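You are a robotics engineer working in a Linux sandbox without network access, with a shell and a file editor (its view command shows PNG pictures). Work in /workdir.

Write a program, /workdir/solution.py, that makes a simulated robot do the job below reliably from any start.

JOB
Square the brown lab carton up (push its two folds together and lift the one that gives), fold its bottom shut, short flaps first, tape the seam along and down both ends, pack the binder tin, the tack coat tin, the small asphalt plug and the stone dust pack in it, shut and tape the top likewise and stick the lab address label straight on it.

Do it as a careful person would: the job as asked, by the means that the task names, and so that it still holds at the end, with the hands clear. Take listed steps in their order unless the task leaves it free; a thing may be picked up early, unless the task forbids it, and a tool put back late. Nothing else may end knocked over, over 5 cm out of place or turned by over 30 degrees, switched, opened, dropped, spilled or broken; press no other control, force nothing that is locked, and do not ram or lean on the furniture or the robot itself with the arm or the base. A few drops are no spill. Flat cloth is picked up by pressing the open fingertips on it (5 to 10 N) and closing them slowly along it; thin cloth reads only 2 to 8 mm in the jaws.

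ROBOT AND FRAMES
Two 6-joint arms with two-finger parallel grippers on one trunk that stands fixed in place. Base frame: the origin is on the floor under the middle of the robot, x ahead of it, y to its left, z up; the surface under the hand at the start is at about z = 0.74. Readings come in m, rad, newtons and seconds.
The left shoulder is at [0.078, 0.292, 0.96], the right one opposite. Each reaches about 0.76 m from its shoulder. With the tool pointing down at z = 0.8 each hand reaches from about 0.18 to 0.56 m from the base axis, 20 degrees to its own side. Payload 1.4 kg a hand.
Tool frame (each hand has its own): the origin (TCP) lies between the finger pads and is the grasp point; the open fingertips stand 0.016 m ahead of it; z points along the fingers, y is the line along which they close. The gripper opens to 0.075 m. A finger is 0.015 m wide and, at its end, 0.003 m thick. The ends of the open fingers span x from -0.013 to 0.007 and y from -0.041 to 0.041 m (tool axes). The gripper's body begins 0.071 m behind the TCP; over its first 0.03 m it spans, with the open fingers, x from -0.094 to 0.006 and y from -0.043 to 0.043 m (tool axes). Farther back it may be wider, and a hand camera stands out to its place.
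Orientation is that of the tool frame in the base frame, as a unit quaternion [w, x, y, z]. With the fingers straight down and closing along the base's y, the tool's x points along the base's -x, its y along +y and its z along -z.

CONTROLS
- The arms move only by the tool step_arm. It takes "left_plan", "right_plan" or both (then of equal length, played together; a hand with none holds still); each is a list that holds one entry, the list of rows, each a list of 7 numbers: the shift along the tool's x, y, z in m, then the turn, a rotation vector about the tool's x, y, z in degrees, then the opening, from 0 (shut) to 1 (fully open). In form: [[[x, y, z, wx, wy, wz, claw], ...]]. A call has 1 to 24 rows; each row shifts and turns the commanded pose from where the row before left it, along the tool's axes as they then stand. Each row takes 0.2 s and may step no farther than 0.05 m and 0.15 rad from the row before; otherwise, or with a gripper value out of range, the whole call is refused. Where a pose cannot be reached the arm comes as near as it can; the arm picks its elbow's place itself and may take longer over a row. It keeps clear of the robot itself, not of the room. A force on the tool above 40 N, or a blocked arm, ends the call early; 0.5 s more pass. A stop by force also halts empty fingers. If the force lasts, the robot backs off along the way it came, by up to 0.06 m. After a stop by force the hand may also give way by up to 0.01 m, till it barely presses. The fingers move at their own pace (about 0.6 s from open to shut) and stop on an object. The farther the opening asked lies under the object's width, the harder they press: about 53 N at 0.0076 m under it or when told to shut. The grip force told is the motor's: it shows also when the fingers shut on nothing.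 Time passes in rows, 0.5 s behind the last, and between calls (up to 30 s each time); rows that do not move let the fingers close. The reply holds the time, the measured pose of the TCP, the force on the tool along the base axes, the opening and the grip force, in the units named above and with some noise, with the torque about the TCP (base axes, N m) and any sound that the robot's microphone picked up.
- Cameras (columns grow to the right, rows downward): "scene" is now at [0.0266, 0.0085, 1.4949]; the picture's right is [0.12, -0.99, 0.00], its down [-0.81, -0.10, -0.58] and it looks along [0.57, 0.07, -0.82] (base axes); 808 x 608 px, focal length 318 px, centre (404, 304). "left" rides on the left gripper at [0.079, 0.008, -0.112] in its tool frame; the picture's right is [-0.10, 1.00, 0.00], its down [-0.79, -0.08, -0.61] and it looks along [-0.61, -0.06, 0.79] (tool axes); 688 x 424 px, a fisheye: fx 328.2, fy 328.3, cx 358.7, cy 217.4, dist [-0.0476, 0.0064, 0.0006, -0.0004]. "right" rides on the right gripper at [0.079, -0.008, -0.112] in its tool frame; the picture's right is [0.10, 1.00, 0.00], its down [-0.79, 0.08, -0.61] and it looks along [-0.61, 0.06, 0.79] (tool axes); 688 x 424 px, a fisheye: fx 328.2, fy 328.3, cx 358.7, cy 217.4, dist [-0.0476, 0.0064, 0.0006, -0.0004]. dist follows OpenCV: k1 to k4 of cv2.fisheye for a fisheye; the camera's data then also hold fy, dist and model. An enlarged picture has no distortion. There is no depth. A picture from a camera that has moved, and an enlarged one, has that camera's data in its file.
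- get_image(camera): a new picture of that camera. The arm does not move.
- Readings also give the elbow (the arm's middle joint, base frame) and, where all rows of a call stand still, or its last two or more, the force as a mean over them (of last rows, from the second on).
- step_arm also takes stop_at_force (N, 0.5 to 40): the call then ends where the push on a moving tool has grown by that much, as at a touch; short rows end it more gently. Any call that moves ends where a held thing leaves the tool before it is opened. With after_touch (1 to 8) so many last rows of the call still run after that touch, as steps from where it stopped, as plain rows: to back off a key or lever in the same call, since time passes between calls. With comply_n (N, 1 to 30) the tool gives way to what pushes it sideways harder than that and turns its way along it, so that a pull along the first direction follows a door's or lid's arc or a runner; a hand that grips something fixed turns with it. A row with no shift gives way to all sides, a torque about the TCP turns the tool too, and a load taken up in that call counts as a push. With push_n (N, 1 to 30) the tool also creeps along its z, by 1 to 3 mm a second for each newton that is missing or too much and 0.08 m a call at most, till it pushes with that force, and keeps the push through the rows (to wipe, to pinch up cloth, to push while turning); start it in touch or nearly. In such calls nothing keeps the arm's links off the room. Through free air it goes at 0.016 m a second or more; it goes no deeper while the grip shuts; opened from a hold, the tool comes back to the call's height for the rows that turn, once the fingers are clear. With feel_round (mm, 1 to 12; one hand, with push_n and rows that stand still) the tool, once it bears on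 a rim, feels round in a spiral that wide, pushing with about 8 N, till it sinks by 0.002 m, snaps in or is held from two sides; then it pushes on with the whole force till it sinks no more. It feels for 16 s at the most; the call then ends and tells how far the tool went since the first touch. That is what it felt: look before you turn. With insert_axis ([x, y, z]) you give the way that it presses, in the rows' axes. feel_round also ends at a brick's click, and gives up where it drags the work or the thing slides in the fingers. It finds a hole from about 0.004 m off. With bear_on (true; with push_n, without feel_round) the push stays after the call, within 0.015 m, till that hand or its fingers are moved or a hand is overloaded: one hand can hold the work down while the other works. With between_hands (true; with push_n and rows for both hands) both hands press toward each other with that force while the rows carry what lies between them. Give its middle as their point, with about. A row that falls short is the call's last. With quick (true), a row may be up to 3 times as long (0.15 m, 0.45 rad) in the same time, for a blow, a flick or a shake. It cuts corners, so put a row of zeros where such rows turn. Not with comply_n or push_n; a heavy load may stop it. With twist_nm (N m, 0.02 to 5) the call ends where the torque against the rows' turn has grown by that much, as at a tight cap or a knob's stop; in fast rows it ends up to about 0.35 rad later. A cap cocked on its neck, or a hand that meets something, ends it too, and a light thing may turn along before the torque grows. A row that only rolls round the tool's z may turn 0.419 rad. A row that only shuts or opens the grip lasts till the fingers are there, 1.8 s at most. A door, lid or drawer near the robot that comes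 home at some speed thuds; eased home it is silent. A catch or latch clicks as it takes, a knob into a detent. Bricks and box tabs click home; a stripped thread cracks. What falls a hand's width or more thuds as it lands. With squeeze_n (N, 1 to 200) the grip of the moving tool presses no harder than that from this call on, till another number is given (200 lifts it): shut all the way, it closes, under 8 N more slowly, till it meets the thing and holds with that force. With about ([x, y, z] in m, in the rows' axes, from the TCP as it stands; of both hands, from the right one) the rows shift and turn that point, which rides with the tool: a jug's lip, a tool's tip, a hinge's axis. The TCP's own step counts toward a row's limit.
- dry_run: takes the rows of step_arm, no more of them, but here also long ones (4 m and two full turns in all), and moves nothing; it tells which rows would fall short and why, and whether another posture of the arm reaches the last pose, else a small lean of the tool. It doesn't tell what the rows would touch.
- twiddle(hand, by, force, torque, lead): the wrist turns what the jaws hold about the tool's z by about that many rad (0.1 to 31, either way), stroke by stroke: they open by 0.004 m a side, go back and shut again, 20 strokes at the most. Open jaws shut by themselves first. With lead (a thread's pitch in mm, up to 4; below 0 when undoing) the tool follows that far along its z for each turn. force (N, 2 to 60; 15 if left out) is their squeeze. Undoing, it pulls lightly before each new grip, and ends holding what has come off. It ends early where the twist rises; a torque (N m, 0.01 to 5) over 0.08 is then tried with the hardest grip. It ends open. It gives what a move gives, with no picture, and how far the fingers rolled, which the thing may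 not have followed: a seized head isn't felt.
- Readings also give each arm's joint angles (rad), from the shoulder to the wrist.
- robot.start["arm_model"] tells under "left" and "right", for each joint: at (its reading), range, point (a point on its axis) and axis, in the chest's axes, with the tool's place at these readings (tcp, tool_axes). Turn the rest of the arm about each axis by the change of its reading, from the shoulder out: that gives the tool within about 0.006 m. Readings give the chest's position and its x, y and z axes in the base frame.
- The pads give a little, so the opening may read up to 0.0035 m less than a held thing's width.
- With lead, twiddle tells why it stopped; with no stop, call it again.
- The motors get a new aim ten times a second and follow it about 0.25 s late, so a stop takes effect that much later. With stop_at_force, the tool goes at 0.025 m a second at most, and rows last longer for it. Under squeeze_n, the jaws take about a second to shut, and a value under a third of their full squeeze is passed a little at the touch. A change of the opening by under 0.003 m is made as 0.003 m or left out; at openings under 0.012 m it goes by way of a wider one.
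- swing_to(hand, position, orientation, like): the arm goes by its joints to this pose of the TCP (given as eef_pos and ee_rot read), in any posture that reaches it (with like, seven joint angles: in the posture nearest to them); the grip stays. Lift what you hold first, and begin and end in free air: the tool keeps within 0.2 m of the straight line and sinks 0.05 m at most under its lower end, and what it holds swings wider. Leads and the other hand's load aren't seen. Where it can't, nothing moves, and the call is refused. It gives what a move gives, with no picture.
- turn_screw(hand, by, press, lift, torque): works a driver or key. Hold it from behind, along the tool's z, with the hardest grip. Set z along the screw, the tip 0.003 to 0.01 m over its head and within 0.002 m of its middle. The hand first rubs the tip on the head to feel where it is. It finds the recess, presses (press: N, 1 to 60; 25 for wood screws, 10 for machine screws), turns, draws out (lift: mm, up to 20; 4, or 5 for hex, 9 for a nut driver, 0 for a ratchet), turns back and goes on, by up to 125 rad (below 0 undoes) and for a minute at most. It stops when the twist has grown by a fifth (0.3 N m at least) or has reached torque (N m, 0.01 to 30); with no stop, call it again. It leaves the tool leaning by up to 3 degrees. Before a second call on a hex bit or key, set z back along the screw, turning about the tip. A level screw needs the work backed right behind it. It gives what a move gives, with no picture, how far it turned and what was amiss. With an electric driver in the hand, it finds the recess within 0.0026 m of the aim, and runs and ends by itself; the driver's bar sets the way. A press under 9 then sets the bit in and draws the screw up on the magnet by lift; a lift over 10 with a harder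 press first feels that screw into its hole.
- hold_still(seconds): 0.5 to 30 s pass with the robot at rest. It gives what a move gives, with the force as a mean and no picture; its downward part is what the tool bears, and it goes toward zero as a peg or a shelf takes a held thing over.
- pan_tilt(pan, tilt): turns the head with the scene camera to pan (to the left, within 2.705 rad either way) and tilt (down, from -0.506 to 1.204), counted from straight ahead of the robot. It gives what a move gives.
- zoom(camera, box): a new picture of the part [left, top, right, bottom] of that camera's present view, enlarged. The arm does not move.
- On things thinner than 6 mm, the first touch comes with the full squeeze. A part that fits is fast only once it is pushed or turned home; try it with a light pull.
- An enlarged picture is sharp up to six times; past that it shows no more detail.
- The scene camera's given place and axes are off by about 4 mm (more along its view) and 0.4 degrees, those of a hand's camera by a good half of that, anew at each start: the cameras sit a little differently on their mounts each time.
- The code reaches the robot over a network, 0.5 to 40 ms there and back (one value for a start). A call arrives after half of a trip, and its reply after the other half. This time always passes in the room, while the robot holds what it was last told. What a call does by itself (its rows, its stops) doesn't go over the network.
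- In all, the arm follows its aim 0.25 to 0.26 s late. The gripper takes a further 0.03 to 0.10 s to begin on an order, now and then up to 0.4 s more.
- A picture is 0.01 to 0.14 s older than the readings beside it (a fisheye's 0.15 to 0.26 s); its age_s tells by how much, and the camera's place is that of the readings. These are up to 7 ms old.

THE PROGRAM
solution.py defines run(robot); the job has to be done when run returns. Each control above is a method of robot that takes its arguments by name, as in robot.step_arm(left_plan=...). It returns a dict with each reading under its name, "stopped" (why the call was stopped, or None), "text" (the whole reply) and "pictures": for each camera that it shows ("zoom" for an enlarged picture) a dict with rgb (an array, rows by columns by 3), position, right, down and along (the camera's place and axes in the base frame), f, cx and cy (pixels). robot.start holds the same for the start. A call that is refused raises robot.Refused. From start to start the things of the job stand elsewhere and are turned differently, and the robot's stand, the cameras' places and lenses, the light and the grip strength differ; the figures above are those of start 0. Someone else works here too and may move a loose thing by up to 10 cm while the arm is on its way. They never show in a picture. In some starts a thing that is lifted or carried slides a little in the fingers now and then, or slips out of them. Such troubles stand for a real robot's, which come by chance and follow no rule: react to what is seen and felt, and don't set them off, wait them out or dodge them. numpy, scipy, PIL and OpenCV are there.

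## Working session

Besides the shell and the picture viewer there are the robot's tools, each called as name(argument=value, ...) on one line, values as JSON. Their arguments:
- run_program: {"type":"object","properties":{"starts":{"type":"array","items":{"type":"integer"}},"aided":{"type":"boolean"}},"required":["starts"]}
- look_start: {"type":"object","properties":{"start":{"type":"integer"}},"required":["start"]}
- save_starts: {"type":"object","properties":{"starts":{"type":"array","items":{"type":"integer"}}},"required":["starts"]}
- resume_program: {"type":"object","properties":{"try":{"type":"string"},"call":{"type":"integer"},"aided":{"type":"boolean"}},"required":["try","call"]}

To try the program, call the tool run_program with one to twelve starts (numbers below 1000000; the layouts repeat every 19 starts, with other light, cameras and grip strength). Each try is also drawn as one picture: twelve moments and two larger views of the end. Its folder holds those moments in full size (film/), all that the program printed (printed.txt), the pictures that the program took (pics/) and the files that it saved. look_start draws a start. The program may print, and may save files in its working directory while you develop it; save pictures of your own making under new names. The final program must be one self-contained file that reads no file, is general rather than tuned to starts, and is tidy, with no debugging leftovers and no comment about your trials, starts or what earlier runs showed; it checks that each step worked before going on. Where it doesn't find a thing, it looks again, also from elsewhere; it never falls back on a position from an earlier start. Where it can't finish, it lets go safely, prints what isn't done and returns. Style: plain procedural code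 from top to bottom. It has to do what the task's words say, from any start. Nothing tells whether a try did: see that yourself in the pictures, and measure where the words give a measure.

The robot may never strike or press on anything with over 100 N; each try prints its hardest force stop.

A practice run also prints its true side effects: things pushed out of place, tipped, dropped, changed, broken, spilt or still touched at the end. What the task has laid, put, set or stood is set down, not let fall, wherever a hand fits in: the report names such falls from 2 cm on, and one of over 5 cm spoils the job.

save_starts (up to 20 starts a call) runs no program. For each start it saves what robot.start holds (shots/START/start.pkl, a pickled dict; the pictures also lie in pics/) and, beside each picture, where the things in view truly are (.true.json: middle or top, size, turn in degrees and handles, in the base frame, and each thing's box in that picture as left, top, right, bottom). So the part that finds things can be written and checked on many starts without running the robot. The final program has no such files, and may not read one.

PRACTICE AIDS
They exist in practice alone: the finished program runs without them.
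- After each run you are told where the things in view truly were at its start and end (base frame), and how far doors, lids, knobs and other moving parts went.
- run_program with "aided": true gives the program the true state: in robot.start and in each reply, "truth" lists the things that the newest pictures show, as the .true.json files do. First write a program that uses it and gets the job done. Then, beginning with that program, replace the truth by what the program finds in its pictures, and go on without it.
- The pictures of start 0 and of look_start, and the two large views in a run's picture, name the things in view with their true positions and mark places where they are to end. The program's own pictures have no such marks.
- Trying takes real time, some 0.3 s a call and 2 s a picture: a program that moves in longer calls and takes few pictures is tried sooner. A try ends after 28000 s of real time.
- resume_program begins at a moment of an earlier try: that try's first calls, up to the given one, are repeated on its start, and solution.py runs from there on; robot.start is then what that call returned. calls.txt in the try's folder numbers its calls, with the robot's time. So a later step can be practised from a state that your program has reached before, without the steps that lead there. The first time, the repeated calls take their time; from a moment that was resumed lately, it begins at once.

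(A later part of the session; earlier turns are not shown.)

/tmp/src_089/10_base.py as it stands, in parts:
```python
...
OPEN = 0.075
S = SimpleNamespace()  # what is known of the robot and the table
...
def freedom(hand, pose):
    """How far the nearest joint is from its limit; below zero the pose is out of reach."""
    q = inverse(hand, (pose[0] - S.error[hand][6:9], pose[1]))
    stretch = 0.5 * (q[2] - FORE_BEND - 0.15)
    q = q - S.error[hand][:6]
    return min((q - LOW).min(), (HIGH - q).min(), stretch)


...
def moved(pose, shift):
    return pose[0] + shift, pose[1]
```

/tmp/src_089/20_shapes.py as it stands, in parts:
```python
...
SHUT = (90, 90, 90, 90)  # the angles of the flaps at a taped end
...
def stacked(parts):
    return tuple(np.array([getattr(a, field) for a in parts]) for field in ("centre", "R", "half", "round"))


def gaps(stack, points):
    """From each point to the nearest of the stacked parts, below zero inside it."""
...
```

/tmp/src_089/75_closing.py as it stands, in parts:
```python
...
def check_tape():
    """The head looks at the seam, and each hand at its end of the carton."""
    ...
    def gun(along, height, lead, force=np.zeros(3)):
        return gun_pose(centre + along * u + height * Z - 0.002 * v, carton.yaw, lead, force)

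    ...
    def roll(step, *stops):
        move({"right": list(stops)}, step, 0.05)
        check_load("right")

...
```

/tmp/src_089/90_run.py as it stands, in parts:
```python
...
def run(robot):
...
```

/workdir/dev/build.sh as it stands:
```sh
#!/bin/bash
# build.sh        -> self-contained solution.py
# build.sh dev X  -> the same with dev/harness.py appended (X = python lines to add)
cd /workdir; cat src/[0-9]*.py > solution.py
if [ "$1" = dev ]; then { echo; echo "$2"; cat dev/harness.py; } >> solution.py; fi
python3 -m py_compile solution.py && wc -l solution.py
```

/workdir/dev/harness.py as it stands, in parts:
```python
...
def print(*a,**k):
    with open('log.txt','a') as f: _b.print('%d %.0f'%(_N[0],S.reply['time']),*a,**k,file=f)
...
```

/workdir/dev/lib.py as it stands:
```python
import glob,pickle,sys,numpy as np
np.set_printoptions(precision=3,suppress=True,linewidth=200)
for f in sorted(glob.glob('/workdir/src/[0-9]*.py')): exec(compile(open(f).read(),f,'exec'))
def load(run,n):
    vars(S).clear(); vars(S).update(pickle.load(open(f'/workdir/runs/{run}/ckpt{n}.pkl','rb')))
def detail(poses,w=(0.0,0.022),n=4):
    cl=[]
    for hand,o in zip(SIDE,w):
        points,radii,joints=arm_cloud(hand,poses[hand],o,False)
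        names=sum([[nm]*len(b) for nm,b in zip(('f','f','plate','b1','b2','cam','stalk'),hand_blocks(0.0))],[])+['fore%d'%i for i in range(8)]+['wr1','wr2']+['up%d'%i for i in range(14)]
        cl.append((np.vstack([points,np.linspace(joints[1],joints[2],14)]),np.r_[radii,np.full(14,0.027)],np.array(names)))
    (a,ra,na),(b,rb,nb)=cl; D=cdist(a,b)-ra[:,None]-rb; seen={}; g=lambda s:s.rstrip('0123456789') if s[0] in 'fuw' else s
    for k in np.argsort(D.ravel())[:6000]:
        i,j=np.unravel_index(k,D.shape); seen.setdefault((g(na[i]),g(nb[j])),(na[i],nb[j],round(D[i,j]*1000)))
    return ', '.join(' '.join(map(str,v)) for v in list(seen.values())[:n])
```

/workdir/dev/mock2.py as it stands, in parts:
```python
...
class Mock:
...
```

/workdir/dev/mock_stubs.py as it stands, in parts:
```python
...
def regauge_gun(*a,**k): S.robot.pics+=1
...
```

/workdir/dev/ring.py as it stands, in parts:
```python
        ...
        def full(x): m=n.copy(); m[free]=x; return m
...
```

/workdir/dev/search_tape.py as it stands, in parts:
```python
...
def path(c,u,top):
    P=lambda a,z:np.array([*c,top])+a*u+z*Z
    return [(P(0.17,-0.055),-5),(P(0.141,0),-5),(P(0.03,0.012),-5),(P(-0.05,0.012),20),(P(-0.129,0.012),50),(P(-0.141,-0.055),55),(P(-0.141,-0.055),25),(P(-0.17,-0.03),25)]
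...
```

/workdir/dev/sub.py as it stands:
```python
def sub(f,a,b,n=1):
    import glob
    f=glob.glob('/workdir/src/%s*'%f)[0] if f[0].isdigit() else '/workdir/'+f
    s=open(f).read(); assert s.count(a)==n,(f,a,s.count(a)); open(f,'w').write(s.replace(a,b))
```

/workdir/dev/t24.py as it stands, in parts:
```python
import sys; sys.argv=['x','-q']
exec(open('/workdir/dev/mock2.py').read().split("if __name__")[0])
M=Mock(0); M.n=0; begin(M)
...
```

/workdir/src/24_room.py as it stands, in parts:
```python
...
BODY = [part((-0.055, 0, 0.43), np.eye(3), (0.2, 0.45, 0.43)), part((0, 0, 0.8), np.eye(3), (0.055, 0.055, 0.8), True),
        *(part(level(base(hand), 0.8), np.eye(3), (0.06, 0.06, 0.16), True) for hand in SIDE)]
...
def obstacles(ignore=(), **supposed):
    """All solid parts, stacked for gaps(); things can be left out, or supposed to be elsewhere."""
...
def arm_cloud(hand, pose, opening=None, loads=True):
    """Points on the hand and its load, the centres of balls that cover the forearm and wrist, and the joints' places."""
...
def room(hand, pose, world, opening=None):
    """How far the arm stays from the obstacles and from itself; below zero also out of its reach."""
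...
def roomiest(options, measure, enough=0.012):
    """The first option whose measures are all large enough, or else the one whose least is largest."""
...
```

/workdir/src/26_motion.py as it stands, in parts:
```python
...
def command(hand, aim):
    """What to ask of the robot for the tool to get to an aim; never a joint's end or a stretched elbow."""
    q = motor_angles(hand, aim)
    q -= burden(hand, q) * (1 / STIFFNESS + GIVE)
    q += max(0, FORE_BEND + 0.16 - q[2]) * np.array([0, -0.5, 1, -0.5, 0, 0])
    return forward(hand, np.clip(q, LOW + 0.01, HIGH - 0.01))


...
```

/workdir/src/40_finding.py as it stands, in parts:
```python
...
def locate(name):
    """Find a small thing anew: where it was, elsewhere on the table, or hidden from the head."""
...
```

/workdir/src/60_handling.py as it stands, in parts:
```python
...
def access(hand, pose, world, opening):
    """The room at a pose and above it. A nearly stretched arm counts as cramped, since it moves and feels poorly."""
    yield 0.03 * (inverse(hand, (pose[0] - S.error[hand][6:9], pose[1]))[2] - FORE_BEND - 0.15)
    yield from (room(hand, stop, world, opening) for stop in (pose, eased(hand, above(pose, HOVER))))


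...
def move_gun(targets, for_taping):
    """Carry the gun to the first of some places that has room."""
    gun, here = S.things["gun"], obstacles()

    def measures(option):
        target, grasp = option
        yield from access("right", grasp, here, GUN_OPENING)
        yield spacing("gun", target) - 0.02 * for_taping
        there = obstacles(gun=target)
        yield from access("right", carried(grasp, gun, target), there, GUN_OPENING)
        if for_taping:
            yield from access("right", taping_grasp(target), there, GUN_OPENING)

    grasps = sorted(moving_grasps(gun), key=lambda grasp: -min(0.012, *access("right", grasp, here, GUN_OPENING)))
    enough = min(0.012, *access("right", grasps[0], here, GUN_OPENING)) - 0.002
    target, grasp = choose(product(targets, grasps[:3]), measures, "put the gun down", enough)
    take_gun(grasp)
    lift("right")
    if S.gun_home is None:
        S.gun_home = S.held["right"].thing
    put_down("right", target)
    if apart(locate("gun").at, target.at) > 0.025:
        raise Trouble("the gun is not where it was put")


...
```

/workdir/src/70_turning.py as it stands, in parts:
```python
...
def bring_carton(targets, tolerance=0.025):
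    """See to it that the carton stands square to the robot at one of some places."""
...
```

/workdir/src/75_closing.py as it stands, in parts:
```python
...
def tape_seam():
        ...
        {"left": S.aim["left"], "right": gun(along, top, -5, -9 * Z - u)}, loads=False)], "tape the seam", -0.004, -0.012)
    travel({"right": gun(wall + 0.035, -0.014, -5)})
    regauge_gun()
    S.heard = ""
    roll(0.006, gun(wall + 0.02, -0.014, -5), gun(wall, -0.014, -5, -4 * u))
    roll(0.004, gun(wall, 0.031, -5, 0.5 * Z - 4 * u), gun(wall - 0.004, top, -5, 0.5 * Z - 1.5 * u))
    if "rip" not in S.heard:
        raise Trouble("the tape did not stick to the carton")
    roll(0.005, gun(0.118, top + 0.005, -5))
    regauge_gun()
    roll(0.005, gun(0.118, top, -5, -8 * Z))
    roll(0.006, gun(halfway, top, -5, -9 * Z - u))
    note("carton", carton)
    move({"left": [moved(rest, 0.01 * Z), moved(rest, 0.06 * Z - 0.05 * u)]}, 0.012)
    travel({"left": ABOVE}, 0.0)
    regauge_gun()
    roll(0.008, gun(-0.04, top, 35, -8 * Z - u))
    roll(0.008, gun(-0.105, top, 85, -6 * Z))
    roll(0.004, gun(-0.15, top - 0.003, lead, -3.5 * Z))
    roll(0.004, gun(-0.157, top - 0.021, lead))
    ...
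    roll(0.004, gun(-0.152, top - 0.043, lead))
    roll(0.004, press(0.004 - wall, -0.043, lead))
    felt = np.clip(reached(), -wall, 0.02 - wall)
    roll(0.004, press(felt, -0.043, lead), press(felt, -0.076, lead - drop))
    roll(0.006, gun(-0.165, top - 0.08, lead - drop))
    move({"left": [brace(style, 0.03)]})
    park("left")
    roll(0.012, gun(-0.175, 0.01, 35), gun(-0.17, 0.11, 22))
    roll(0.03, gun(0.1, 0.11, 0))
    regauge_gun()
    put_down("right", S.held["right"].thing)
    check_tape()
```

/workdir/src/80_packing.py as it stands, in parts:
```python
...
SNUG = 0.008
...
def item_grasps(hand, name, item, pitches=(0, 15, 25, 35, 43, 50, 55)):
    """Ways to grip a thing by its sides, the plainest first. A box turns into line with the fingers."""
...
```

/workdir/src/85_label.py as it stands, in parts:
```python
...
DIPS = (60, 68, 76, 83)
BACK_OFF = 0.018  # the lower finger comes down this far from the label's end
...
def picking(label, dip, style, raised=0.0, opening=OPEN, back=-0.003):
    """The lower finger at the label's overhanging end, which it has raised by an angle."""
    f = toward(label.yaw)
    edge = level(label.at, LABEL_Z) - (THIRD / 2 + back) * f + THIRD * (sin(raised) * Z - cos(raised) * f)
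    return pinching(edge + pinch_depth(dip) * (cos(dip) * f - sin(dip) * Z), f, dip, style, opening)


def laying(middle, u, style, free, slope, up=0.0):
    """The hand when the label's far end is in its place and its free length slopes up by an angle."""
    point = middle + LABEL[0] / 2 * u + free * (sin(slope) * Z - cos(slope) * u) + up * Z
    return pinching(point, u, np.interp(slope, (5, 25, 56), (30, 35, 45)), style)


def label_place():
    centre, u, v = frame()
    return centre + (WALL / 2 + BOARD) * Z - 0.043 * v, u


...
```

```bash
cd /workdir; grep -n "snap" runs/089_start15[2359]/log.txt runs/089_start16[0167]/log.txt | cut -c1-160 | head -30
```

```text
runs/089_start152/log.txt:99:355 607   regauge [-1.8 -2.2  3.1] -0.4 t0  ripheard: ripheard: snap
runs/089_start152/log.txt:104:365 628   regauge [ 7.1  4.1 -0.4] 2.9 t91  ripheard: ripheard: snap
runs/089_start152/log.txt:108:394 707   regauge [ 7.2 -2.7 -0.1] 1.1 t91  ripheard: ripheard: snap
runs/089_start152/log.txt:182:722 1252   regauge [-1.3 -2.   2.8] -0.5 t0  ripheard: ripheard: snap
runs/089_start152/log.txt:187:732 1272   regauge [ 7.1  3.3 -0.4] 3.6 t91  ripheard: ripheard: snap
runs/089_start152/log.txt:188:736 1282   regauge [-0.2  0.1 -0. ] -0.6 t88  ripheard: snap, rip, rip
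runs/089_start152/log.txt:191:761 1350   regauge [ 5.8 -4.  -0.1] 0.8 t91 rip, snap, ripheard: snap
runs/089_start153/log.txt:80:269 498   regauge [ 5.1 -4.9 -0.1] 1.5 t91  ripheard: ripheard: snap
runs/089_start153/log.txt:169:627 1072   regauge [-3.   1.  -0.6] -0.3 t0  ripheard: ripheard: snap
runs/089_start153/log.txt:174:636 1092   regauge [ 6.9 -1.1 -0.4] 3.4 t92  ripheard: ripheard: snap
runs/089_start153/log.txt:175:640 1101   regauge [ 0.5 -0.2  0. ] -0.3 t88 eard: snap, rip, rip, rip
runs/089_start153/log.txt:178:665 1171   regauge [ 4.  -5.1 -0.1] 1.4 t91 rip, snap, ripheard: snap
runs/089_start155/log.txt:78:265 497   regauge [ 7.2 -2.6 -0.2] 1.3 t91  ripheard: ripheard: snap
runs/089_start155/log.txt:143:572 1023   regauge [-3.8  0.1  3.1] -0.4 t0  ripheard: ripheard: snap
runs/089_start155/log.txt:148:582 1044   regauge [ 6.9  2.5 -0.4] 3.0 t91  ripheard: ripheard: snap
runs/089_start155/log.txt:149:586 1054   regauge [ 0.3 -0.5  0. ] -0.4 t88  ripheard: snap, rip, rip
runs/089_start155/log.txt:152:610 1123   regauge [ 6.  -3.5 -0.1] 0.8 t90 rip, snap, ripheard: snap
runs/089_start159/log.txt:78:257 470   regauge [ 6.8 -2.7 -0.1] 0.9 t91  ripheard: ripheard: snap
runs/089_start159/log.txt:159:595 1045   regauge [-2.1 -1.6  5.4] -0.1 t0  ripheard: ripheard: snap
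runs/089_start159/log.txt:164:604 1065   regauge [ 6.1  2.8 -0.2] 2.3 t91  ripheard: ripheard: snap
runs/089_start159/log.txt:165:608 1075   regauge [ 1.3 -0.5 -0. ] 0.3 t89  ripheard: snap, rip, rip
runs/089_start159/log.txt:168:632 1143   regauge [ 3.9 -3.7 -0.2] 2.3 t92 rip, snap, ripheard: snap
runs/089_start160/log.txt:86:313 559   regauge [ 4.4 -2.9 -0.1] 1.0 t91  ripheard: ripheard: snap
runs/089_start160/log.txt:148:607 1050   regauge [-1.9  0.3 -0.8] 0.0 t0  ripheard: ripheard: snap
runs/089_start160/log.txt:153:617 1070   regauge [ 5.2  2.3 -0.2] 2.6 t90  ripheard: ripheard: snap
runs/089_start160/log.txt:154:621 1080   regauge [ 0.4 -0.6  0. ] -0.4 t88 eard: snap, rip, rip, rip
runs/089_start160/log.txt:157:646 1150   regauge [-0.6 -2.8  0. ] 1.5 t91 rip, snap, ripheard: snap
runs/089_start161/log.txt:77:251 428   regauge [ 6.1 -3.  -0.1] 1.2 t92  ripheard: ripheard: snap
runs/089_start161/log.txt:181:703 1153   regauge [-0.4 -0.9  3.7] -0.1 t0  ripheard: ripheard: snap
runs/089_start161/log.txt:186:713 1174   regauge [ 6.   1.2 -0.3] 2.7 t91  ripheard: ripheard: snap
```

```bash
cd /workdir; sed -n 1,90p dev/mock2.py
```

```text
"""kinematic mock of the real program: python3 dev/mock2.py 0 1 2 ... ; perception is replaced by the truth"""
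import sys,glob,pickle,time,traceback,collections,numpy as np
sys.path.insert(0,'/workdir/dev')
from layouts import truth
np.set_printoptions(precision=3,suppress=True,linewidth=200)
for f in sorted(glob.glob('/workdir/src/[0-9]*.py')): exec(compile(open(f).read(),f,'exec'))
NAMES={'gun':'red tape gun','label':'lab address label'}
class Mock:
    class Refused(Exception): pass
    def __init__(s,n):
        s.start=pickle.load(open(f'/workdir/shots/{n}/start.pkl','rb')); s.T=truth(n)
        f=f'/workdir/runs/070_start{n}/b.pkl'
        if n in(4,8,13,17): s.T.update({t['name']:t for t in pickle.load(open(f,'rb'))['truth']})
        if n==15: s.T['red tape gun']=dict(centre=[0.37,-0.275,0.769],yaw=10)
        s.r={k:v for k,v in s.start.items() if k not in('pictures','truth')}; s.P={h:read_pose(s.r,h) for h in SIDE}; s.low={}; s.calls=0; s.pics=0
    def reply(s,dt=0.0,**k):
        s.r['time']+=dt; s.calls+=1
        for h in SIDE: s.r[h+'_eef_pos']=list(s.P[h][0]); s.r[h+'_ee_rot']=list(np.roll(Rotation.from_matrix(s.P[h][1]).as_quat(),1))
        return {**s.r,'text':'','stopped':None,**k}
    def mark(s,what,value):
        names=[f.name for f in traceback.extract_stack() if '/src/' in f.filename and f.name not in('run','attempt','play','ask','move','shift','travel','<listcomp>','park','settle','grip')]
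        key=('/'.join(names[-2:]),what)
        s.low[key]=min(s.low.get(key,1),value)
    def step_arm(s,**kw):
        pl={h:kw[h+'_plan'][0] for h in SIDE if h+'_plan' in kw}; n=len(next(iter(pl.values())))
        assert all(len(r)==n for r in pl.values()) and 1<=n<=24
        for i in range(n):
            for h,rows in pl.items():
                r=np.array(rows[i]); assert np.linalg.norm(r[:3])<=0.05 and np.linalg.norm(np.radians(r[3:6]))<=0.15 and 0<=r[6]<=1
                p,R=s.P[h]; s.P[h]=(p+R@r[:3],R@turned(np.radians(r[3:6]))); s.r[h+'_grip_width']=max(0.075*r[6],s.between(h))
                if CHECK and (i%2 or i==n-1):
                    pts,rad,_=arm_cloud(h,s.P[h] if not NOISE else true_pose(h,inverse(h,s.P[h]),S.error[h]),s.r[h+'_grip_width']+0.008*(s.between(h)>0))
                    s.mark(h+' body',(gaps(stacked(BODY),pts)-rad).min())
                    for name,th in S.things.items():
                        if name!='carton' and not(NOISE and any(f.name in('take','take_label','drag_item') for f in traceback.extract_stack()) and name!='feeder') and name not in [l.name for l in S.held.values() if l]: s.mark(h+' '+name,(gaps(stacked(shape(name,th)),pts)-rad).min())
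            if CHECK and (i%2 or i==n-1):
                d=raw_arms(s.P,False); fr=[x for x in traceback.extract_stack() if '/src/' in x.filename]
                s.mark('arms'+(' L%d %s'%([x for x in fr if x.name in('tape_seam','lay_label','fold_short_flaps','fold_long_flap','carry_carton') or x is fr[1]][-1].lineno,nearest(s.P)) if d<0.003 else ''),d)
        return s.reply(0.2*n+0.5,stopped='touch' if 'stop_at_force' in kw else None)
    def between(s,h): return 0.0
    def hold_still(s,seconds): return s.reply(seconds)
    def pan_tilt(s,pan,tilt): return s.reply(1)
    def swing_to(s,hand,position,orientation,like):
        s.P[hand]=(np.array(position),Rotation.from_quat(np.roll(orientation,-1)).as_matrix()); return s.reply(1)
def photo(camera): S.robot.pics+=1
def close_up(*a): S.robot.pics+=1
def corrected(p,e): return p
def noisy():
    if not NOISE: return S.error
    g=S.robot.rng; e=dict(S.error)
    for h in SIDE: e[h]=np.r_[np.radians(g.uniform(-1,1,6)*[0.7,1.2,0.7,6,4,4.5]),g.uniform(-1,1,3)*[0.016,0.005,0.006],np.zeros(6)]
    return e
NOISE=next((int(a[2:]) for a in sys.argv if a.startswith('-n')),0)
def solve_errors(ref,pics): return noisy(),S.things['poster'],['left','right']*10
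def look_round():
    park(); T=S.robot.T; t=T['brown lab carton inside']; a=t['yaw']; at=(np.array(t['top'])+0.0445*toward(a+90)+0.085*toward(a))[:2]
    front,mid=TABLES[S.robot.n]; S.table=np.array([front,front+0.7,mid-0.7,mid+0.7]); S.overview=None
    S.things={'poster':SimpleNamespace(at=np.array([front+0.46,mid]),yaw=0.0,lean=30.0),'carton':SimpleNamespace(at=at,yaw=a,stance='lying',fold=2.0,upper=(0,0,0,0),lower=(0,0,0,0))}
    for n in('gun','label',*ITEMS):
        t=T[NAMES.get(n,n)]; note(n,SimpleNamespace(at=np.array(t['centre'][:2]),yaw=t['yaw']+90*(n=='label')))
TABLES=pickle.load(open('/workdir/dev/tables.pkl','rb'))
exec(open('/workdir/dev/mock_stubs.py').read())
import inspect
def nearest(P):
    cl=[]
    for hand in SIDE:
        points,radii,joints=arm_cloud(hand,P[hand],None,False)
        names=sum([[nm]*len(b) for nm,b in zip(('f','f','plate','b1','b2','cam','stalk'),hand_blocks(0.0))],[])+['fore']*8+['wr']*2+['up']*14
        cl.append((np.vstack([points,np.linspace(joints[1],joints[2],14)]),np.r_[radii,np.full(14,0.027)],names))
    (a,ra,na),(b,rb,nb)=cl; D=cdist(a,b)-ra[:,None]-rb; i,j=np.unravel_index(D.argmin(),D.shape); return na[i]+'-'+nb[j]
exec(inspect.getsource(whole_arm).replace("whole_arm","raw_arm").replace("command(hand, aim)","aim")); exec(inspect.getsource(between_arms).replace("between_arms","raw_arms").replace("whole_arm","raw_arm"))
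_play=play
def play(paths,**k):
    if '-a' in sys.argv and len(paths)==2 and any(x.name=='fold_short_flaps' for x in traceback.extract_stack()): print([round(1000*between_arms({h:p[min(k,len(p)-1)] for h,p in paths.items()})) for k in range(len(paths['left']))][-12:])
    for h,p in paths.items():
        for a in p[::2]+p[-1:]: S.robot.mark(h+' limit',0.1*freedom(h,eased(h,a))+0.004)
        if '-l' in sys.argv:
            f=[freedom(h,eased(h,a)) for a in p]; i=int(np.argmin(f))
            if f[i]<-0.02: print('  limit',h,'%.2f'%f[i],i,len(p),p[i][0],inverse(h,p[i]),[(x.name,x.lineno) for x in traceback.extract_stack() if '/src/' in x.filename][2:5])
    return _play(paths,**k)
CHECK='-q' not in sys.argv
if __name__=='__main__':
  for n in [int(a) for a in sys.argv[1:] if a.isdigit()] or range(19):
    M=Mock(n); M.n=n; M.rng=np.random.default_rng(n+100*NOISE); t0=time.process_time()
    try: run(M)
    except Exception: print(''.join(traceback.format_exc().splitlines(True)[-7:]))
    print(f"== {n}: t={M.r['time']:.0f} calls={M.calls} pics={M.pics} cpu={time.process_time()-t0:.1f}",'; '.join(f'{a} {b} {v*1000:.0f}' for (a,b),v in M.low.items() if v<0.003))
```

```bash
cd /workdir; cat > /tmp/e.py <<'E'
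import sys; sys.path.insert(0,'/workdir/dev')
from sub import sub
sub('75','''    locate("gun")
    bring_carton(taping_places, 0.014)
''','''    if S.things["carton"].upper == SHUT:  # a pass that was broken off may have done it
        with suppress(Trouble):
            return check_tape()
    locate("gun")
    bring_carton(taping_places, 0.014)
''')
sub('75','''    roll(0.005, gun(0.118, top + 0.005, -5))
    regauge_gun()
    roll(0.005, gun(0.118, top, -5, -8 * Z))
''','''    roll(0.005, gun(0.114, top + 0.005, -5))
    regauge_gun()
    roll(0.005, gun(0.11, top, -5, -8 * Z))
''')
sub('75','roll(0.03, gun(0.1, 0.11, 0))','roll(0.018, gun(0.1, 0.11, 0))')
H='''def cloud3(*a):
    p,l,j=arm_cloud(*a); return np.vstack([p,l]),np.r_[np.zeros(len(p)),np.full(len(l),0.036)],j
'''
sub('dev/mock2.py','class Mock:',H+'class Mock:')
sub('dev/mock2.py','pts,rad,_=arm_cloud(','pts,rad,_=cloud3(')
sub('dev/mock2.py','points,radii,joints=arm_cloud(','points,radii,joints=cloud3(')
sub('dev/mock2.py',"['wr']*2","['wr']*3")
sub('dev/lib.py','def detail',H+'def detail')
sub('dev/lib.py','points,radii,joints=arm_cloud(','points,radii,joints=cloud3(')
sub('dev/lib.py',"['wr1','wr2']","['wr1','wr2','wr3']")
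E
python3 /tmp/e.py; cat dev/mock_stubs.py | sed -n 1,60p; cat dev/mockall.sh; time dev/mockall.sh -n2 2>&1 | cut -c1-330
```

```text
def survey(): park()
def seen_from_head(name,guess): S.robot.pics+=1; return changed(guess) if name in S.things else None
def aimed(*a): return None
def match(v,c,pf,start,*a): return SimpleNamespace(share=1,numbers=start)
def spot(hand,name): S.robot.pics+=1; return S.things[name]
def see_carton(*g):
    S.robot.pics+=1; c=g[0] if g else S.things['carton']
    if NOISE and not getattr(c,'shaken',None)==tuple(c.at): c=changed(c,at=c.at+S.robot.rng.uniform(-0.008,0.008,2),yaw=c.yaw+S.robot.rng.uniform(-2.2,2.2)); c.shaken=tuple(c.at)
    return note('carton',c)
def regauge_gun(*a,**k): S.robot.pics+=1
def taped(*a): return True
_pb=press_between
def press_between(poses,force): _pb(poses,0 if force<14 else force)
_clasp=clasp
def check_load(hand): pass
_take=take
def take(hand,name,grasp,opening,size,*a):
    S.robot.between=lambda h: size if h==hand else 0.0
    _take(hand,name,grasp,opening,size,*a)
_put=put_down
def put_down(hand,t): _put(hand,t); S.robot.between=lambda h:0.0
_Trouble=Trouble
SOFT=('missed','not between','did not stick','not cut','far enough')
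import re as _re
def soften(fname):
    import inspect
    src=inspect.getsource(globals()[fname])
    for w in SOFT: src=_re.sub(r'raise Trouble\(f?"[^"]*%s[^"]*"\)'%w,'pass',src)
    exec(compile(src,'/src/'+fname,'exec'),globals())
for n_ in('break_folds','carry_carton','tape_seam','fold_short_flaps'): soften(n_)
_choose=choose
def choose(options,measure,what,enough=0.012,least=0.0):
    o,free=roomiest(options,measure,enough)
    if free<min(enough,0.008) or VERB or 'left wall' in what and NOISE: print('   choose',what,round(free*1000),brief(o) if VERB or 'left wall' in what else '')
    if free<least: raise Trouble('no room to '+what)
    return o
VERB='-v' in sys.argv
def brief(o):
    if isinstance(o,SimpleNamespace): return '(%.2f %.2f %.0f)'%(*o.at[:2],o.yaw)
    if isinstance(o,np.ndarray): return str(o.round(3)) if o.ndim==1 else 'z'+str(o[:,2].round(2))
    if isinstance(o,(tuple,list)): return '['+' '.join(map(brief,o))+']'
    return str(o)
def attempt(step,*a):
    t=time.process_time(); t0=S.reply['time']; step(*a)
    if VERB: print(step.__name__,*a,'cpu %.1f sim %.0f'%(time.process_time()-t,S.reply['time']-t0))
    return True
STEPS=[(w,globals()[f.__name__],*a) for w,f,*a in STEPS]
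_lower=lower
def lower(hand,goal,opening): _lower(hand,goal,opening); S.robot.between=lambda h:0.0
#!/bin/bash
cd /workdir
(python3 dev/mock2.py $@ 0 1 2 3 4 5 6 7 8 > /tmp/m1.txt 2>&1 & python3 dev/mock2.py $@ 9 10 11 12 13 14 15 16 17 18 > /tmp/m2.txt 2>&1; wait); cat /tmp/m1.txt /tmp/m2.txt | grep -v '^  *File\|^     \|^$' | cut -c1-330
   choose tape the left wall 18 [0 98 0 -0.012 -10]
   choose put the binder tin down 4 
   choose put the stone dust pack down 6 
   choose tape the left wall 16 [7 85 0 0.035 -10]
== 0: t=1294 calls=569 pics=123 cpu=28.5 
   choose tape the left wall 27 [7 98 -0.02 -0.012 -20]
   choose put the stone dust pack down 1 
   choose put the stone dust pack down 6 
   choose tape the left wall 16 [7 85 -0.045 0.035 -20]
== 1: t=1228 calls=548 pics=121 cpu=21.2 bring_carton/carry_carton left feeder 2; fold_flaps/fold_short_flaps arms L19 f-f 1
   choose tape the left wall 25 [0 92 -0.02 -0.035 -20]
   choose tape the left wall 27 [7 92 -0.02 -0.012 -20]
== 2: t=1203 calls=534 pics=118 cpu=19.5 bring_carton/carry_carton left feeder 3; stick_label/lay_label arms L95 f-f 3
   choose tape the left wall 21 [7 98 0 -0.012 -20]
   choose tape the left wall 11 [7 85 0 0.035 -20]
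   choose put the gun down 5 
== 3: t=1172 calls=517 pics=116 cpu=19.8 
   choose tape the left wall 20 [0 98 0 -0.035 -20]
   choose tape the left wall 16 [7 85 0 -0.012 -20]
== 4: t=1217 calls=538 pics=118 cpu=21.8 
   choose tape the left wall 21 [7 98 0 -0.035 -20]
   choose tape the left wall 10 [7 85 0 -0.012 -20]
== 5: t=1154 calls=509 pics=114 cpu=18.8 bring_carton/carry_carton left feeder 2
   choose tape the left wall 29 [0 98 -0.02 -0.012 -20]
   choose tape the left wall 25 [7 92 -0.02 0.035 -20]
== 6: t=1181 calls=519 pics=116 cpu=18.9 
   choose tape the left wall 29 [0 92 -0.02 -0.012 -20]
   choose put the binder tin down 5 
   choose tape the left wall 20 [14 85 -0.045 0.035 -20]
== 7: t=1234 calls=543 pics=118 cpu=32.6 bring_carton/carry_carton left feeder -2; stick_label/lay_label arms L95 f-f 3
   choose tape the left wall 27 [7 98 -0.02 -0.012 -20]
   choose tape the left wall 14 [14 85 -0.02 0.035 -20]
   choose pinch the label -6 
    take_label()
    ~~~~~~~~~~^^
    S.pinches.append(choose([option for option in options if option not in S.pinches[-1:]], measures, "pinch the label", 0.01))
Trouble: no room to pinch the label
== 8: t=1103 calls=489 pics=107 cpu=19.9 fold_flaps/fold_short_flaps arms L19 f-f -1
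   choose tape the left wall 19 [0 98 0 -0.035 -20]
   choose tape the left wall 23 [14 98 0 -0.012 -20]
== 9: t=1197 calls=529 pics=117 cpu=21.6 
   choose tape the left wall 22 [0 98 0 -0.035 -20]
   choose tape the left wall 23 [14 98 0 -0.012 -20]
== 10: t=1175 calls=517 pics=115 cpu=19.7 
   choose tape the left wall 26 [0 98 0 -0.012 -20]
   choose put the binder tin down 8 
   choose tape the left wall 26 [7 92 -0.02 0.035 -10]
== 11: t=1192 calls=524 pics=117 cpu=24.7 
   choose tape the left wall 31 [0 98 -0.02 -0.012 -20]
   choose tape the left wall 25 [14 92 -0.02 0.035 -20]
   choose put the gun down 5 
== 12: t=1188 calls=523 pics=117 cpu=19.9 
   choose tape the left wall 16 [0 98 -0.02 -0.035 -10]
   choose tape the left wall 20 [14 92 -0.02 0.035 -20]
== 13: t=1196 calls=525 pics=116 cpu=23.6 
   choose tape the left wall 28 [7 98 0 -0.012 -20]
   choose carry the carton 7 
   choose tape the left wall 14 [14 85 -0.02 0.035 -20]
   choose carry the carton 5 
== 14: t=1184 calls=524 pics=116 cpu=22.0 
   choose carry the carton 4 
   choose tape the left wall 26 [0 98 -0.02 -0.035 -20]
   choose tape the left wall 27 [7 92 -0.02 -0.012 -20]
== 15: t=1213 calls=534 pics=119 cpu=26.9 fold_flaps/fold_short_flaps right limit -0; fold_flaps/fold_short_flaps arms L19 f-f 2; move_item/drag_item left feeder -12
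   choose tape the left wall 28 [7 98 -0.02 -0.012 -10]
   choose tape the left wall 28 [7 92 -0.02 -0.012 -20]
== 16: t=1173 calls=522 pics=116 cpu=18.9 fold_flaps/fold_short_flaps arms L19 f-plate 1; stick_label/lay_label arms L94 f-f -0; stick_label/lay_label arms L95 f-f -4; stick_label/lay_label arms L96 f-f -2
   choose tape the left wall 21 [7 98 -0.045 -0.012 -10]
   choose tape the left wall 20 [14 85 -0.045 0.035 -20]
   choose carry the carton 6 
== 17: t=1158 calls=503 pics=114 cpu=22.3 fold_flaps/fold_short_flaps arms L19 f-f -1; bring_carton/carry_carton left feeder 1; stick_label/lay_label left limit 1; stick_label/lay_label arms L95 f-f 2
   choose tape the left wall 28 [7 98 0 -0.035 -20]
   choose tape the left wall 15 [14 85 -0.02 0.035 -20]
== 18: t=1194 calls=526 pics=116 cpu=20.8 
real	3m44.386s
user	6m59.292s
sys	0m3.668s
```

```bash
cd /workdir; cat > /tmp/t.py <<'E'
import sys; sys.argv=['x','-q','-n2']
src=open('/workdir/dev/mock2.py').read().replace("if __name__=='__main__':","if False:")
exec(src)
M=Mock(8); M.n=8; M.rng=np.random.default_rng(8+200)
try: run(M)
except Trouble as e: print(e)
pickle.dump({k:v for k,v in vars(S).items() if k not in('robot',)},open('/tmp/s8.pkl','wb'))
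E
python3 /tmp/t.py; cat > /tmp/t2.py <<'E'
exec(open('/workdir/dev/lib.py').read())
vars(S).update(pickle.load(open('/tmp/s8.pkl','rb')))
print({k:(v.at[:2],round(v.yaw)) for k,v in S.things.items()}, S.table, S.error['left'])
label,(middle,u)=S.things['label'],label_place()
world, above_carton = obstacles(["label", "feeder"]), obstacles(["carton"])
def measures(option):
    dip, style = option[0], option[1:]
    yield room("left", picking(label, dip, style, back=BACK_OFF), world, OPEN)
    yield room("left", moved(picking(label, dip, style, back=BACK_OFF), 0.04 * Z), world, OPEN)
    yield room("left", moved(picking(label, dip, style, dip, 0.0), 0.05 * Z), world, 0.0)
    yield from (room("left", laying(middle, u, style, 0.1, slope, up), above_carton, 0.0) for slope, up in ((5, 0), (56, 0.04)))
res=[(o,np.array(list(measures(o)))) for o in product(DIPS,(1,-1),range(-45,46,15))]
for o,m in sorted(res,key=lambda r:-r[1].min())[:8]:
    p=picking(label,o[0],o[1:],back=BACK_OFF); pts,links,j=arm_cloud('left',p,OPEN)
    print(o,(m*1000).round(),'free %.2f'%freedom('left',p),'hand',gaps(world,pts).min().round(3),'links',(gaps(world,links).min()-.036).round(3),'cmd',(gaps(stacked(BODY),arm_cloud('left',command('left',p),OPEN)[0]).min()).round(3))
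E
python3 /tmp/t2.py
```

```text
   choose tape the left wall 27 [7 98 -0.02 -0.012 -20]
   choose tape the left wall 14 [14 85 -0.02 0.035 -20]
   choose pinch the label -6 
no room to pinch the label
{'poster': (array([ 0.585, -0.06 ]), 0), 'carton': (array([ 0.404, -0.143]), -91), 'feeder': (array([0.279, 0.308]), -17), 'label': (array([0.254, 0.316]), -17), 'gun': (array([ 0.193, -0.613]), 28)} [ 0.125  0.825 -0.76   0.64 ] [ 0.011  0.008 -0.007  0.01   0.06   0.046  0.011  0.004 -0.003  0.     0.     0.     0.     0.     0.   ]
(83, 1, 15) [-6. 11. 69. 99. 61.] free 0.48 hand 0.007 links 0.104 cmd 0.009
(83, 1, 0) [-10.   4.  60. 113. 172.] free 0.33 hand 0.002 links 0.077 cmd 0.005
(76, 1, -45) [-11. -11.  10.   9. 119.] free -0.03 hand -0.015 links 0.014 cmd -0.024
(76, 1, 15) [-16.   7.  38.  99.  61.] free 0.42 hand -0.001 links 0.091 cmd -0.001
(83, 1, -15) [-17.  -3.  33.  92. 160.] free 0.23 hand -0.002 links 0.051 cmd -0.002
(76, 1, 0) [-19.  -0.  27. 113. 172.] free 0.26 hand -0.005 links 0.062 cmd -0.004
(68, 1, 15) [-20.   5.  26.  99.  61.] free 0.37 hand -0.006 links 0.081 cmd -0.005
(60, 1, -30) [ -8. -20.  -6.  37. 143.] free -0.02 hand -0.023 links -0.019 cmd -0.024
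```

```bash
cd /workdir; grep -n "pinch\|label" runs/089_start160/log.txt | tail -8 | cut -c1-200; cat > /tmp/t2.py <<'E'
exec(open('/workdir/dev/lib.py').read())
load('089_start160',20)
print({k:(v.at[:2],round(v.yaw)) for k,v in S.things.items()}, S.table, S.error['left'])
label,(middle,u)=S.things['label'],label_place()
world, above_carton = obstacles(["label", "feeder"]), obstacles(["carton"])
def measures(option):
    dip, style = option[0], option[1:]
    yield room("left", picking(label, dip, style, back=BACK_OFF), world, OPEN)
    yield room("left", moved(picking(label, dip, style, back=BACK_OFF), 0.04 * Z), world, OPEN)
    yield room("left", moved(picking(label, dip, style, dip, 0.0), 0.05 * Z), world, 0.0)
    yield from (room("left", laying(middle, u, style, 0.1, slope, up), above_carton, 0.0) for slope, up in ((5, 0), (56, 0.04)))
res=[(o,np.array(list(measures(o)))) for o in product(DIPS,(1,-1),range(-45,46,15))]
for o,m in sorted(res,key=lambda r:-r[1].min())[:8]:
    p=picking(label,o[0],o[1:],back=BACK_OFF); pts,links,j=arm_cloud('left',p,OPEN)
    c=arm_cloud('left',command('left',p),OPEN)[0]
    print(o,(m*1000).round(),'free %.2f'%freedom('left',p),'hand',gaps(world,pts).min().round(3),'links',(gaps(world,links).min()-.036).round(3),'cmd',[(gaps(stacked([b]),c).min().round(3), c[gaps(stacked([b]),c).argmin()]) for b in BODY[::2]])
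E
python3 /tmp/t2.py
```

```text
5:9 6   seen scene label err [-2.3  2.4] -0.2 share 0.77 vis 0.96
16:63 60   seen scene label err [0. 2.] 0.5 share 0.77 vis 0.96
17:64 60   seen scene label err [-0.7  2.4] 0.0 share 0.77 vis 0.95
162:665 1181 == step 20 stick the label on it cpu 43
163:669 1188   seen scene label err [ 1.1 -1.1] 0.0 share 0.77 vis 0.95
164:669 1188   choose pinch the label [83 1 0] 2
165:672 1191   seen left label err [ 2.2 -1.9] -0.2 share 0.69 vis 0.94
166:685 1214   seen scene label None share 0.50 vis 0.00
{'poster': (array([0.624, 0.06 ]), 2), 'carton': (array([ 0.41 , -0.154]), -89), 'feeder': (array([0.278, 0.311]), -17), 'label': (array([0.253, 0.318]), -17), 'gun': (array([ 0.26 , -0.631]), 34)} [ 0.172  0.872 -0.696  0.704] [-0.002 -0.009  0.005 -0.036  0.004  0.035 -0.005 -0.     0.003  0.     0.     0.    -0.001 -0.001  0.   ]
(83, 1, 15) [-4. 14. 69. 99. -6.] free 0.54 hand 0.007 links 0.104 cmd [(np.float64(0.011), array([0.154, 0.344, 0.866])), (np.float64(0.041), array([0.151, 0.344, 0.871]))]
(83, 1, 0) [-10.   9.  59. 113. 153.] free 0.39 hand 0.002 links 0.077 cmd [(np.float64(0.005), array([0.149, 0.329, 0.862])), (np.float64(0.03), array([0.145, 0.329, 0.882]))]
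(76, 1, 15) [-13.   9.  48.  99.  -6.] free 0.48 hand -0.002 links 0.091 cmd [(np.float64(0.002), array([0.147, 0.345, 0.86 ])), (np.float64(0.037), array([0.156, 0.284, 0.963]))]
(83, -1, 0) [-16.  -4.  34.  22.   5.] free 0.24 hand -0.001 links 0.036 cmd [(np.float64(-0.001), array([0.144, 0.301, 0.847])), (np.float64(0.011), array([0.13 , 0.287, 0.881]))]
(83, 1, -15) [-17.   4.  40.  92. 157.] free 0.27 hand -0.002 links 0.051 cmd [(np.float64(-0.002), array([0.142, 0.314, 0.858])), (np.float64(0.021), array([0.14 , 0.311, 0.874]))]
(76, 1, 0) [-18.   5.  35. 113. 153.] free 0.31 hand -0.005 links 0.063 cmd [(np.float64(-0.003), array([0.142, 0.329, 0.856])), (np.float64(0.025), array([0.139, 0.331, 0.871]))]
(68, 1, 15) [-18.   6.  36.  99.  -6.] free 0.43 hand -0.007 links 0.081 cmd [(np.float64(-0.003), array([0.142, 0.346, 0.854])), (np.float64(0.017), array([0.137, 0.29 , 0.96 ]))]
(60, 1, -30) [-17. -20.  -2.  52. 139.] free -0.04 hand -0.025 links -0.019 cmd [(np.float64(-0.008), array([0.132, 0.299, 0.852])), (np.float64(-0.017), array([0.096, 0.277, 0.943]))]
```

```bash
cd /workdir; cat > /tmp/e.py <<'E'
import sys; sys.path.insert(0,'/workdir/dev')
from sub import sub
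sub('24','''    if np.any((points[:, 0] < 0.22) & (points[:, 2] < 0.92)):  # the robot keeps the commanded pose off its body
        own = min(own, gaps(stacked(BODY), arm_cloud(hand, command(hand, pose), opening, False)[0]).min() - 0.015)
''','')
sub('80','''    """The right hand's grasp from straight above, and its room."""
    return roomiest(item_grasps("right", name, item, [0]), lambda grasp: access("right", grasp, world, OPEN), 2 * SNUG)
''','''    """The right hand's grasp from straight above, and its room. The robot keeps its fingers well off its body."""
    def measures(grasp):
        yield from access("right", grasp, world, OPEN)
        yield gaps(stacked(BODY), arm_cloud("right", command("right", grasp), OPEN)[0]).min() - 0.018
    return roomiest(item_grasps("right", name, item, [0]), measures, 2 * SNUG)
''')
sub('85','measures, "pinch the label", 0.01))','measures, "pinch the label", 0.01, -0.008))')
E
python3 /tmp/e.py; for n in 1 3; do python3 dev/mock2.py -q -v -n$n 0 1 2>&1 | grep "choose put the [bsat]\|==\|Trouble" & done; wait
```

```text
   choose put the small asphalt plug down 12 (0.60 -0.37 -28)
   choose put the binder tin down 7 (0.36 0.10 -84)
   choose put the stone dust pack down 8 (0.36 0.10 132)
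   choose put the tack coat tin down 11 (0.45 -0.38 111)
   choose put the small asphalt plug down 9 (0.45 -0.38 -32)
== 0: t=1245 calls=552 pics=120 cpu=15.5 
   choose put the binder tin down 8 (0.33 0.12 -148)
   choose put the stone dust pack down 0 (0.42 0.10 -75)
   choose put the stone dust pack down 8 (0.33 0.12 -49)
   choose put the tack coat tin down 12 (0.45 -0.38 23)
   choose put the small asphalt plug down 12 (0.45 -0.38 -4)
== 1: t=1204 calls=539 pics=120 cpu=13.3 
   choose put the small asphalt plug down 12 (0.60 -0.37 -28)
   choose put the binder tin down 6 (0.36 0.12 -81)
   choose put the stone dust pack down 9 (0.36 0.10 162)
   choose put the tack coat tin down 11 (0.45 -0.38 111)
   choose put the small asphalt plug down 9 (0.45 -0.38 -32)
== 0: t=1247 calls=551 pics=120 cpu=19.3 
   choose put the binder tin down 9 (0.33 0.10 -120)
   choose put the stone dust pack down 6 (0.33 0.08 -145)
   choose put the tack coat tin down 12 (0.45 -0.38 23)
   choose put the small asphalt plug down 12 (0.45 -0.38 -4)
== 1: t=1205 calls=532 pics=119 cpu=19.4 
```

```bash
cd /workdir; cat > /tmp/e.py <<'E'
import sys; sys.path.insert(0,'/workdir/dev')
from sub import sub
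sub('80','product(np.array(spots), (0, 30, -30)) if','product(np.array(spots), (0, 30, -30, 60, -60)) if')
E
python3 /tmp/e.py; for n in 1 2; do python3 dev/mock2.py -v -n$n 1 8 2>&1 | grep "choose put the [bsat]\|==\|Trouble\|^pack\|pinch" & done; wait; dev/build.sh dev "LAST=21"
```

```text
   choose put the binder tin down 8 (0.33 0.10 -120)
pack binder tin cpu 1.2 sim 66
   choose put the stone dust pack down 6 (0.33 0.12 -49)
pack stone dust pack cpu 2.2 sim 87
   choose put the tack coat tin down 12 (0.45 -0.38 23)
pack tack coat tin cpu 0.8 sim 59
   choose put the small asphalt plug down 12 (0.45 -0.38 -4)
pack small asphalt plug cpu 0.9 sim 60
   choose pinch the label 61 [60 1 0]
== 1: t=1203 calls=533 pics=119 cpu=22.7 bring_carton/carry_carton left feeder 2; fold_flaps/fold_short_flaps arms L19 f-f 1
   choose put the binder tin down 10 (0.50 0.16 121)
   choose put the small asphalt plug down 9 (0.55 -0.37 12)
   choose put the binder tin down 10 (0.27 0.08 153)
pack binder tin cpu 1.0 sim 64
   choose put the stone dust pack down 11 (0.27 0.08 -127)
pack stone dust pack cpu 1.2 sim 67
   choose put the tack coat tin down 11 (0.45 -0.38 -145)
pack tack coat tin cpu 0.9 sim 60
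pack small asphalt plug cpu 0.6 sim 39
   choose pinch the label 7 [83 1 15]
== 8: t=1216 calls=542 pics=117 cpu=20.9 fold_flaps/fold_short_flaps arms L19 f-f -1; stick_label/take_label left feeder -1
   choose put the binder tin down 9 (0.33 0.10 -120)
pack binder tin cpu 1.3 sim 65
   choose put the stone dust pack down 8 (0.36 0.10 -49)
pack stone dust pack cpu 1.6 sim 88
   choose put the tack coat tin down 12 (0.45 -0.38 23)
pack tack coat tin cpu 0.8 sim 58
   choose put the small asphalt plug down 12 (0.45 -0.38 -4)
pack small asphalt plug cpu 0.7 sim 60
   choose pinch the label 61 [60 1 0]
== 1: t=1199 calls=531 pics=119 cpu=21.7 bring_carton/carry_carton left feeder 2; fold_flaps/fold_short_flaps arms L19 plate-f 1
   choose put the binder tin down 10 (0.50 0.16 121)
   choose put the small asphalt plug down 9 (0.55 -0.37 12)
   choose put the binder tin down 9 (0.24 0.08 148)
pack binder tin cpu 1.2 sim 64
   choose put the stone dust pack down 9 (0.24 0.08 -132)
pack stone dust pack cpu 1.2 sim 64
   choose put the tack coat tin down 15 (0.45 -0.38 -142)
pack tack coat tin cpu 1.5 sim 80
pack small asphalt plug cpu 0.5 sim 40
   choose pinch the label 4 [83 1 15]
== 8: t=1233 calls=547 pics=119 cpu=21.8 stick_label/take_label left feeder -1
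2409 solution.py
```

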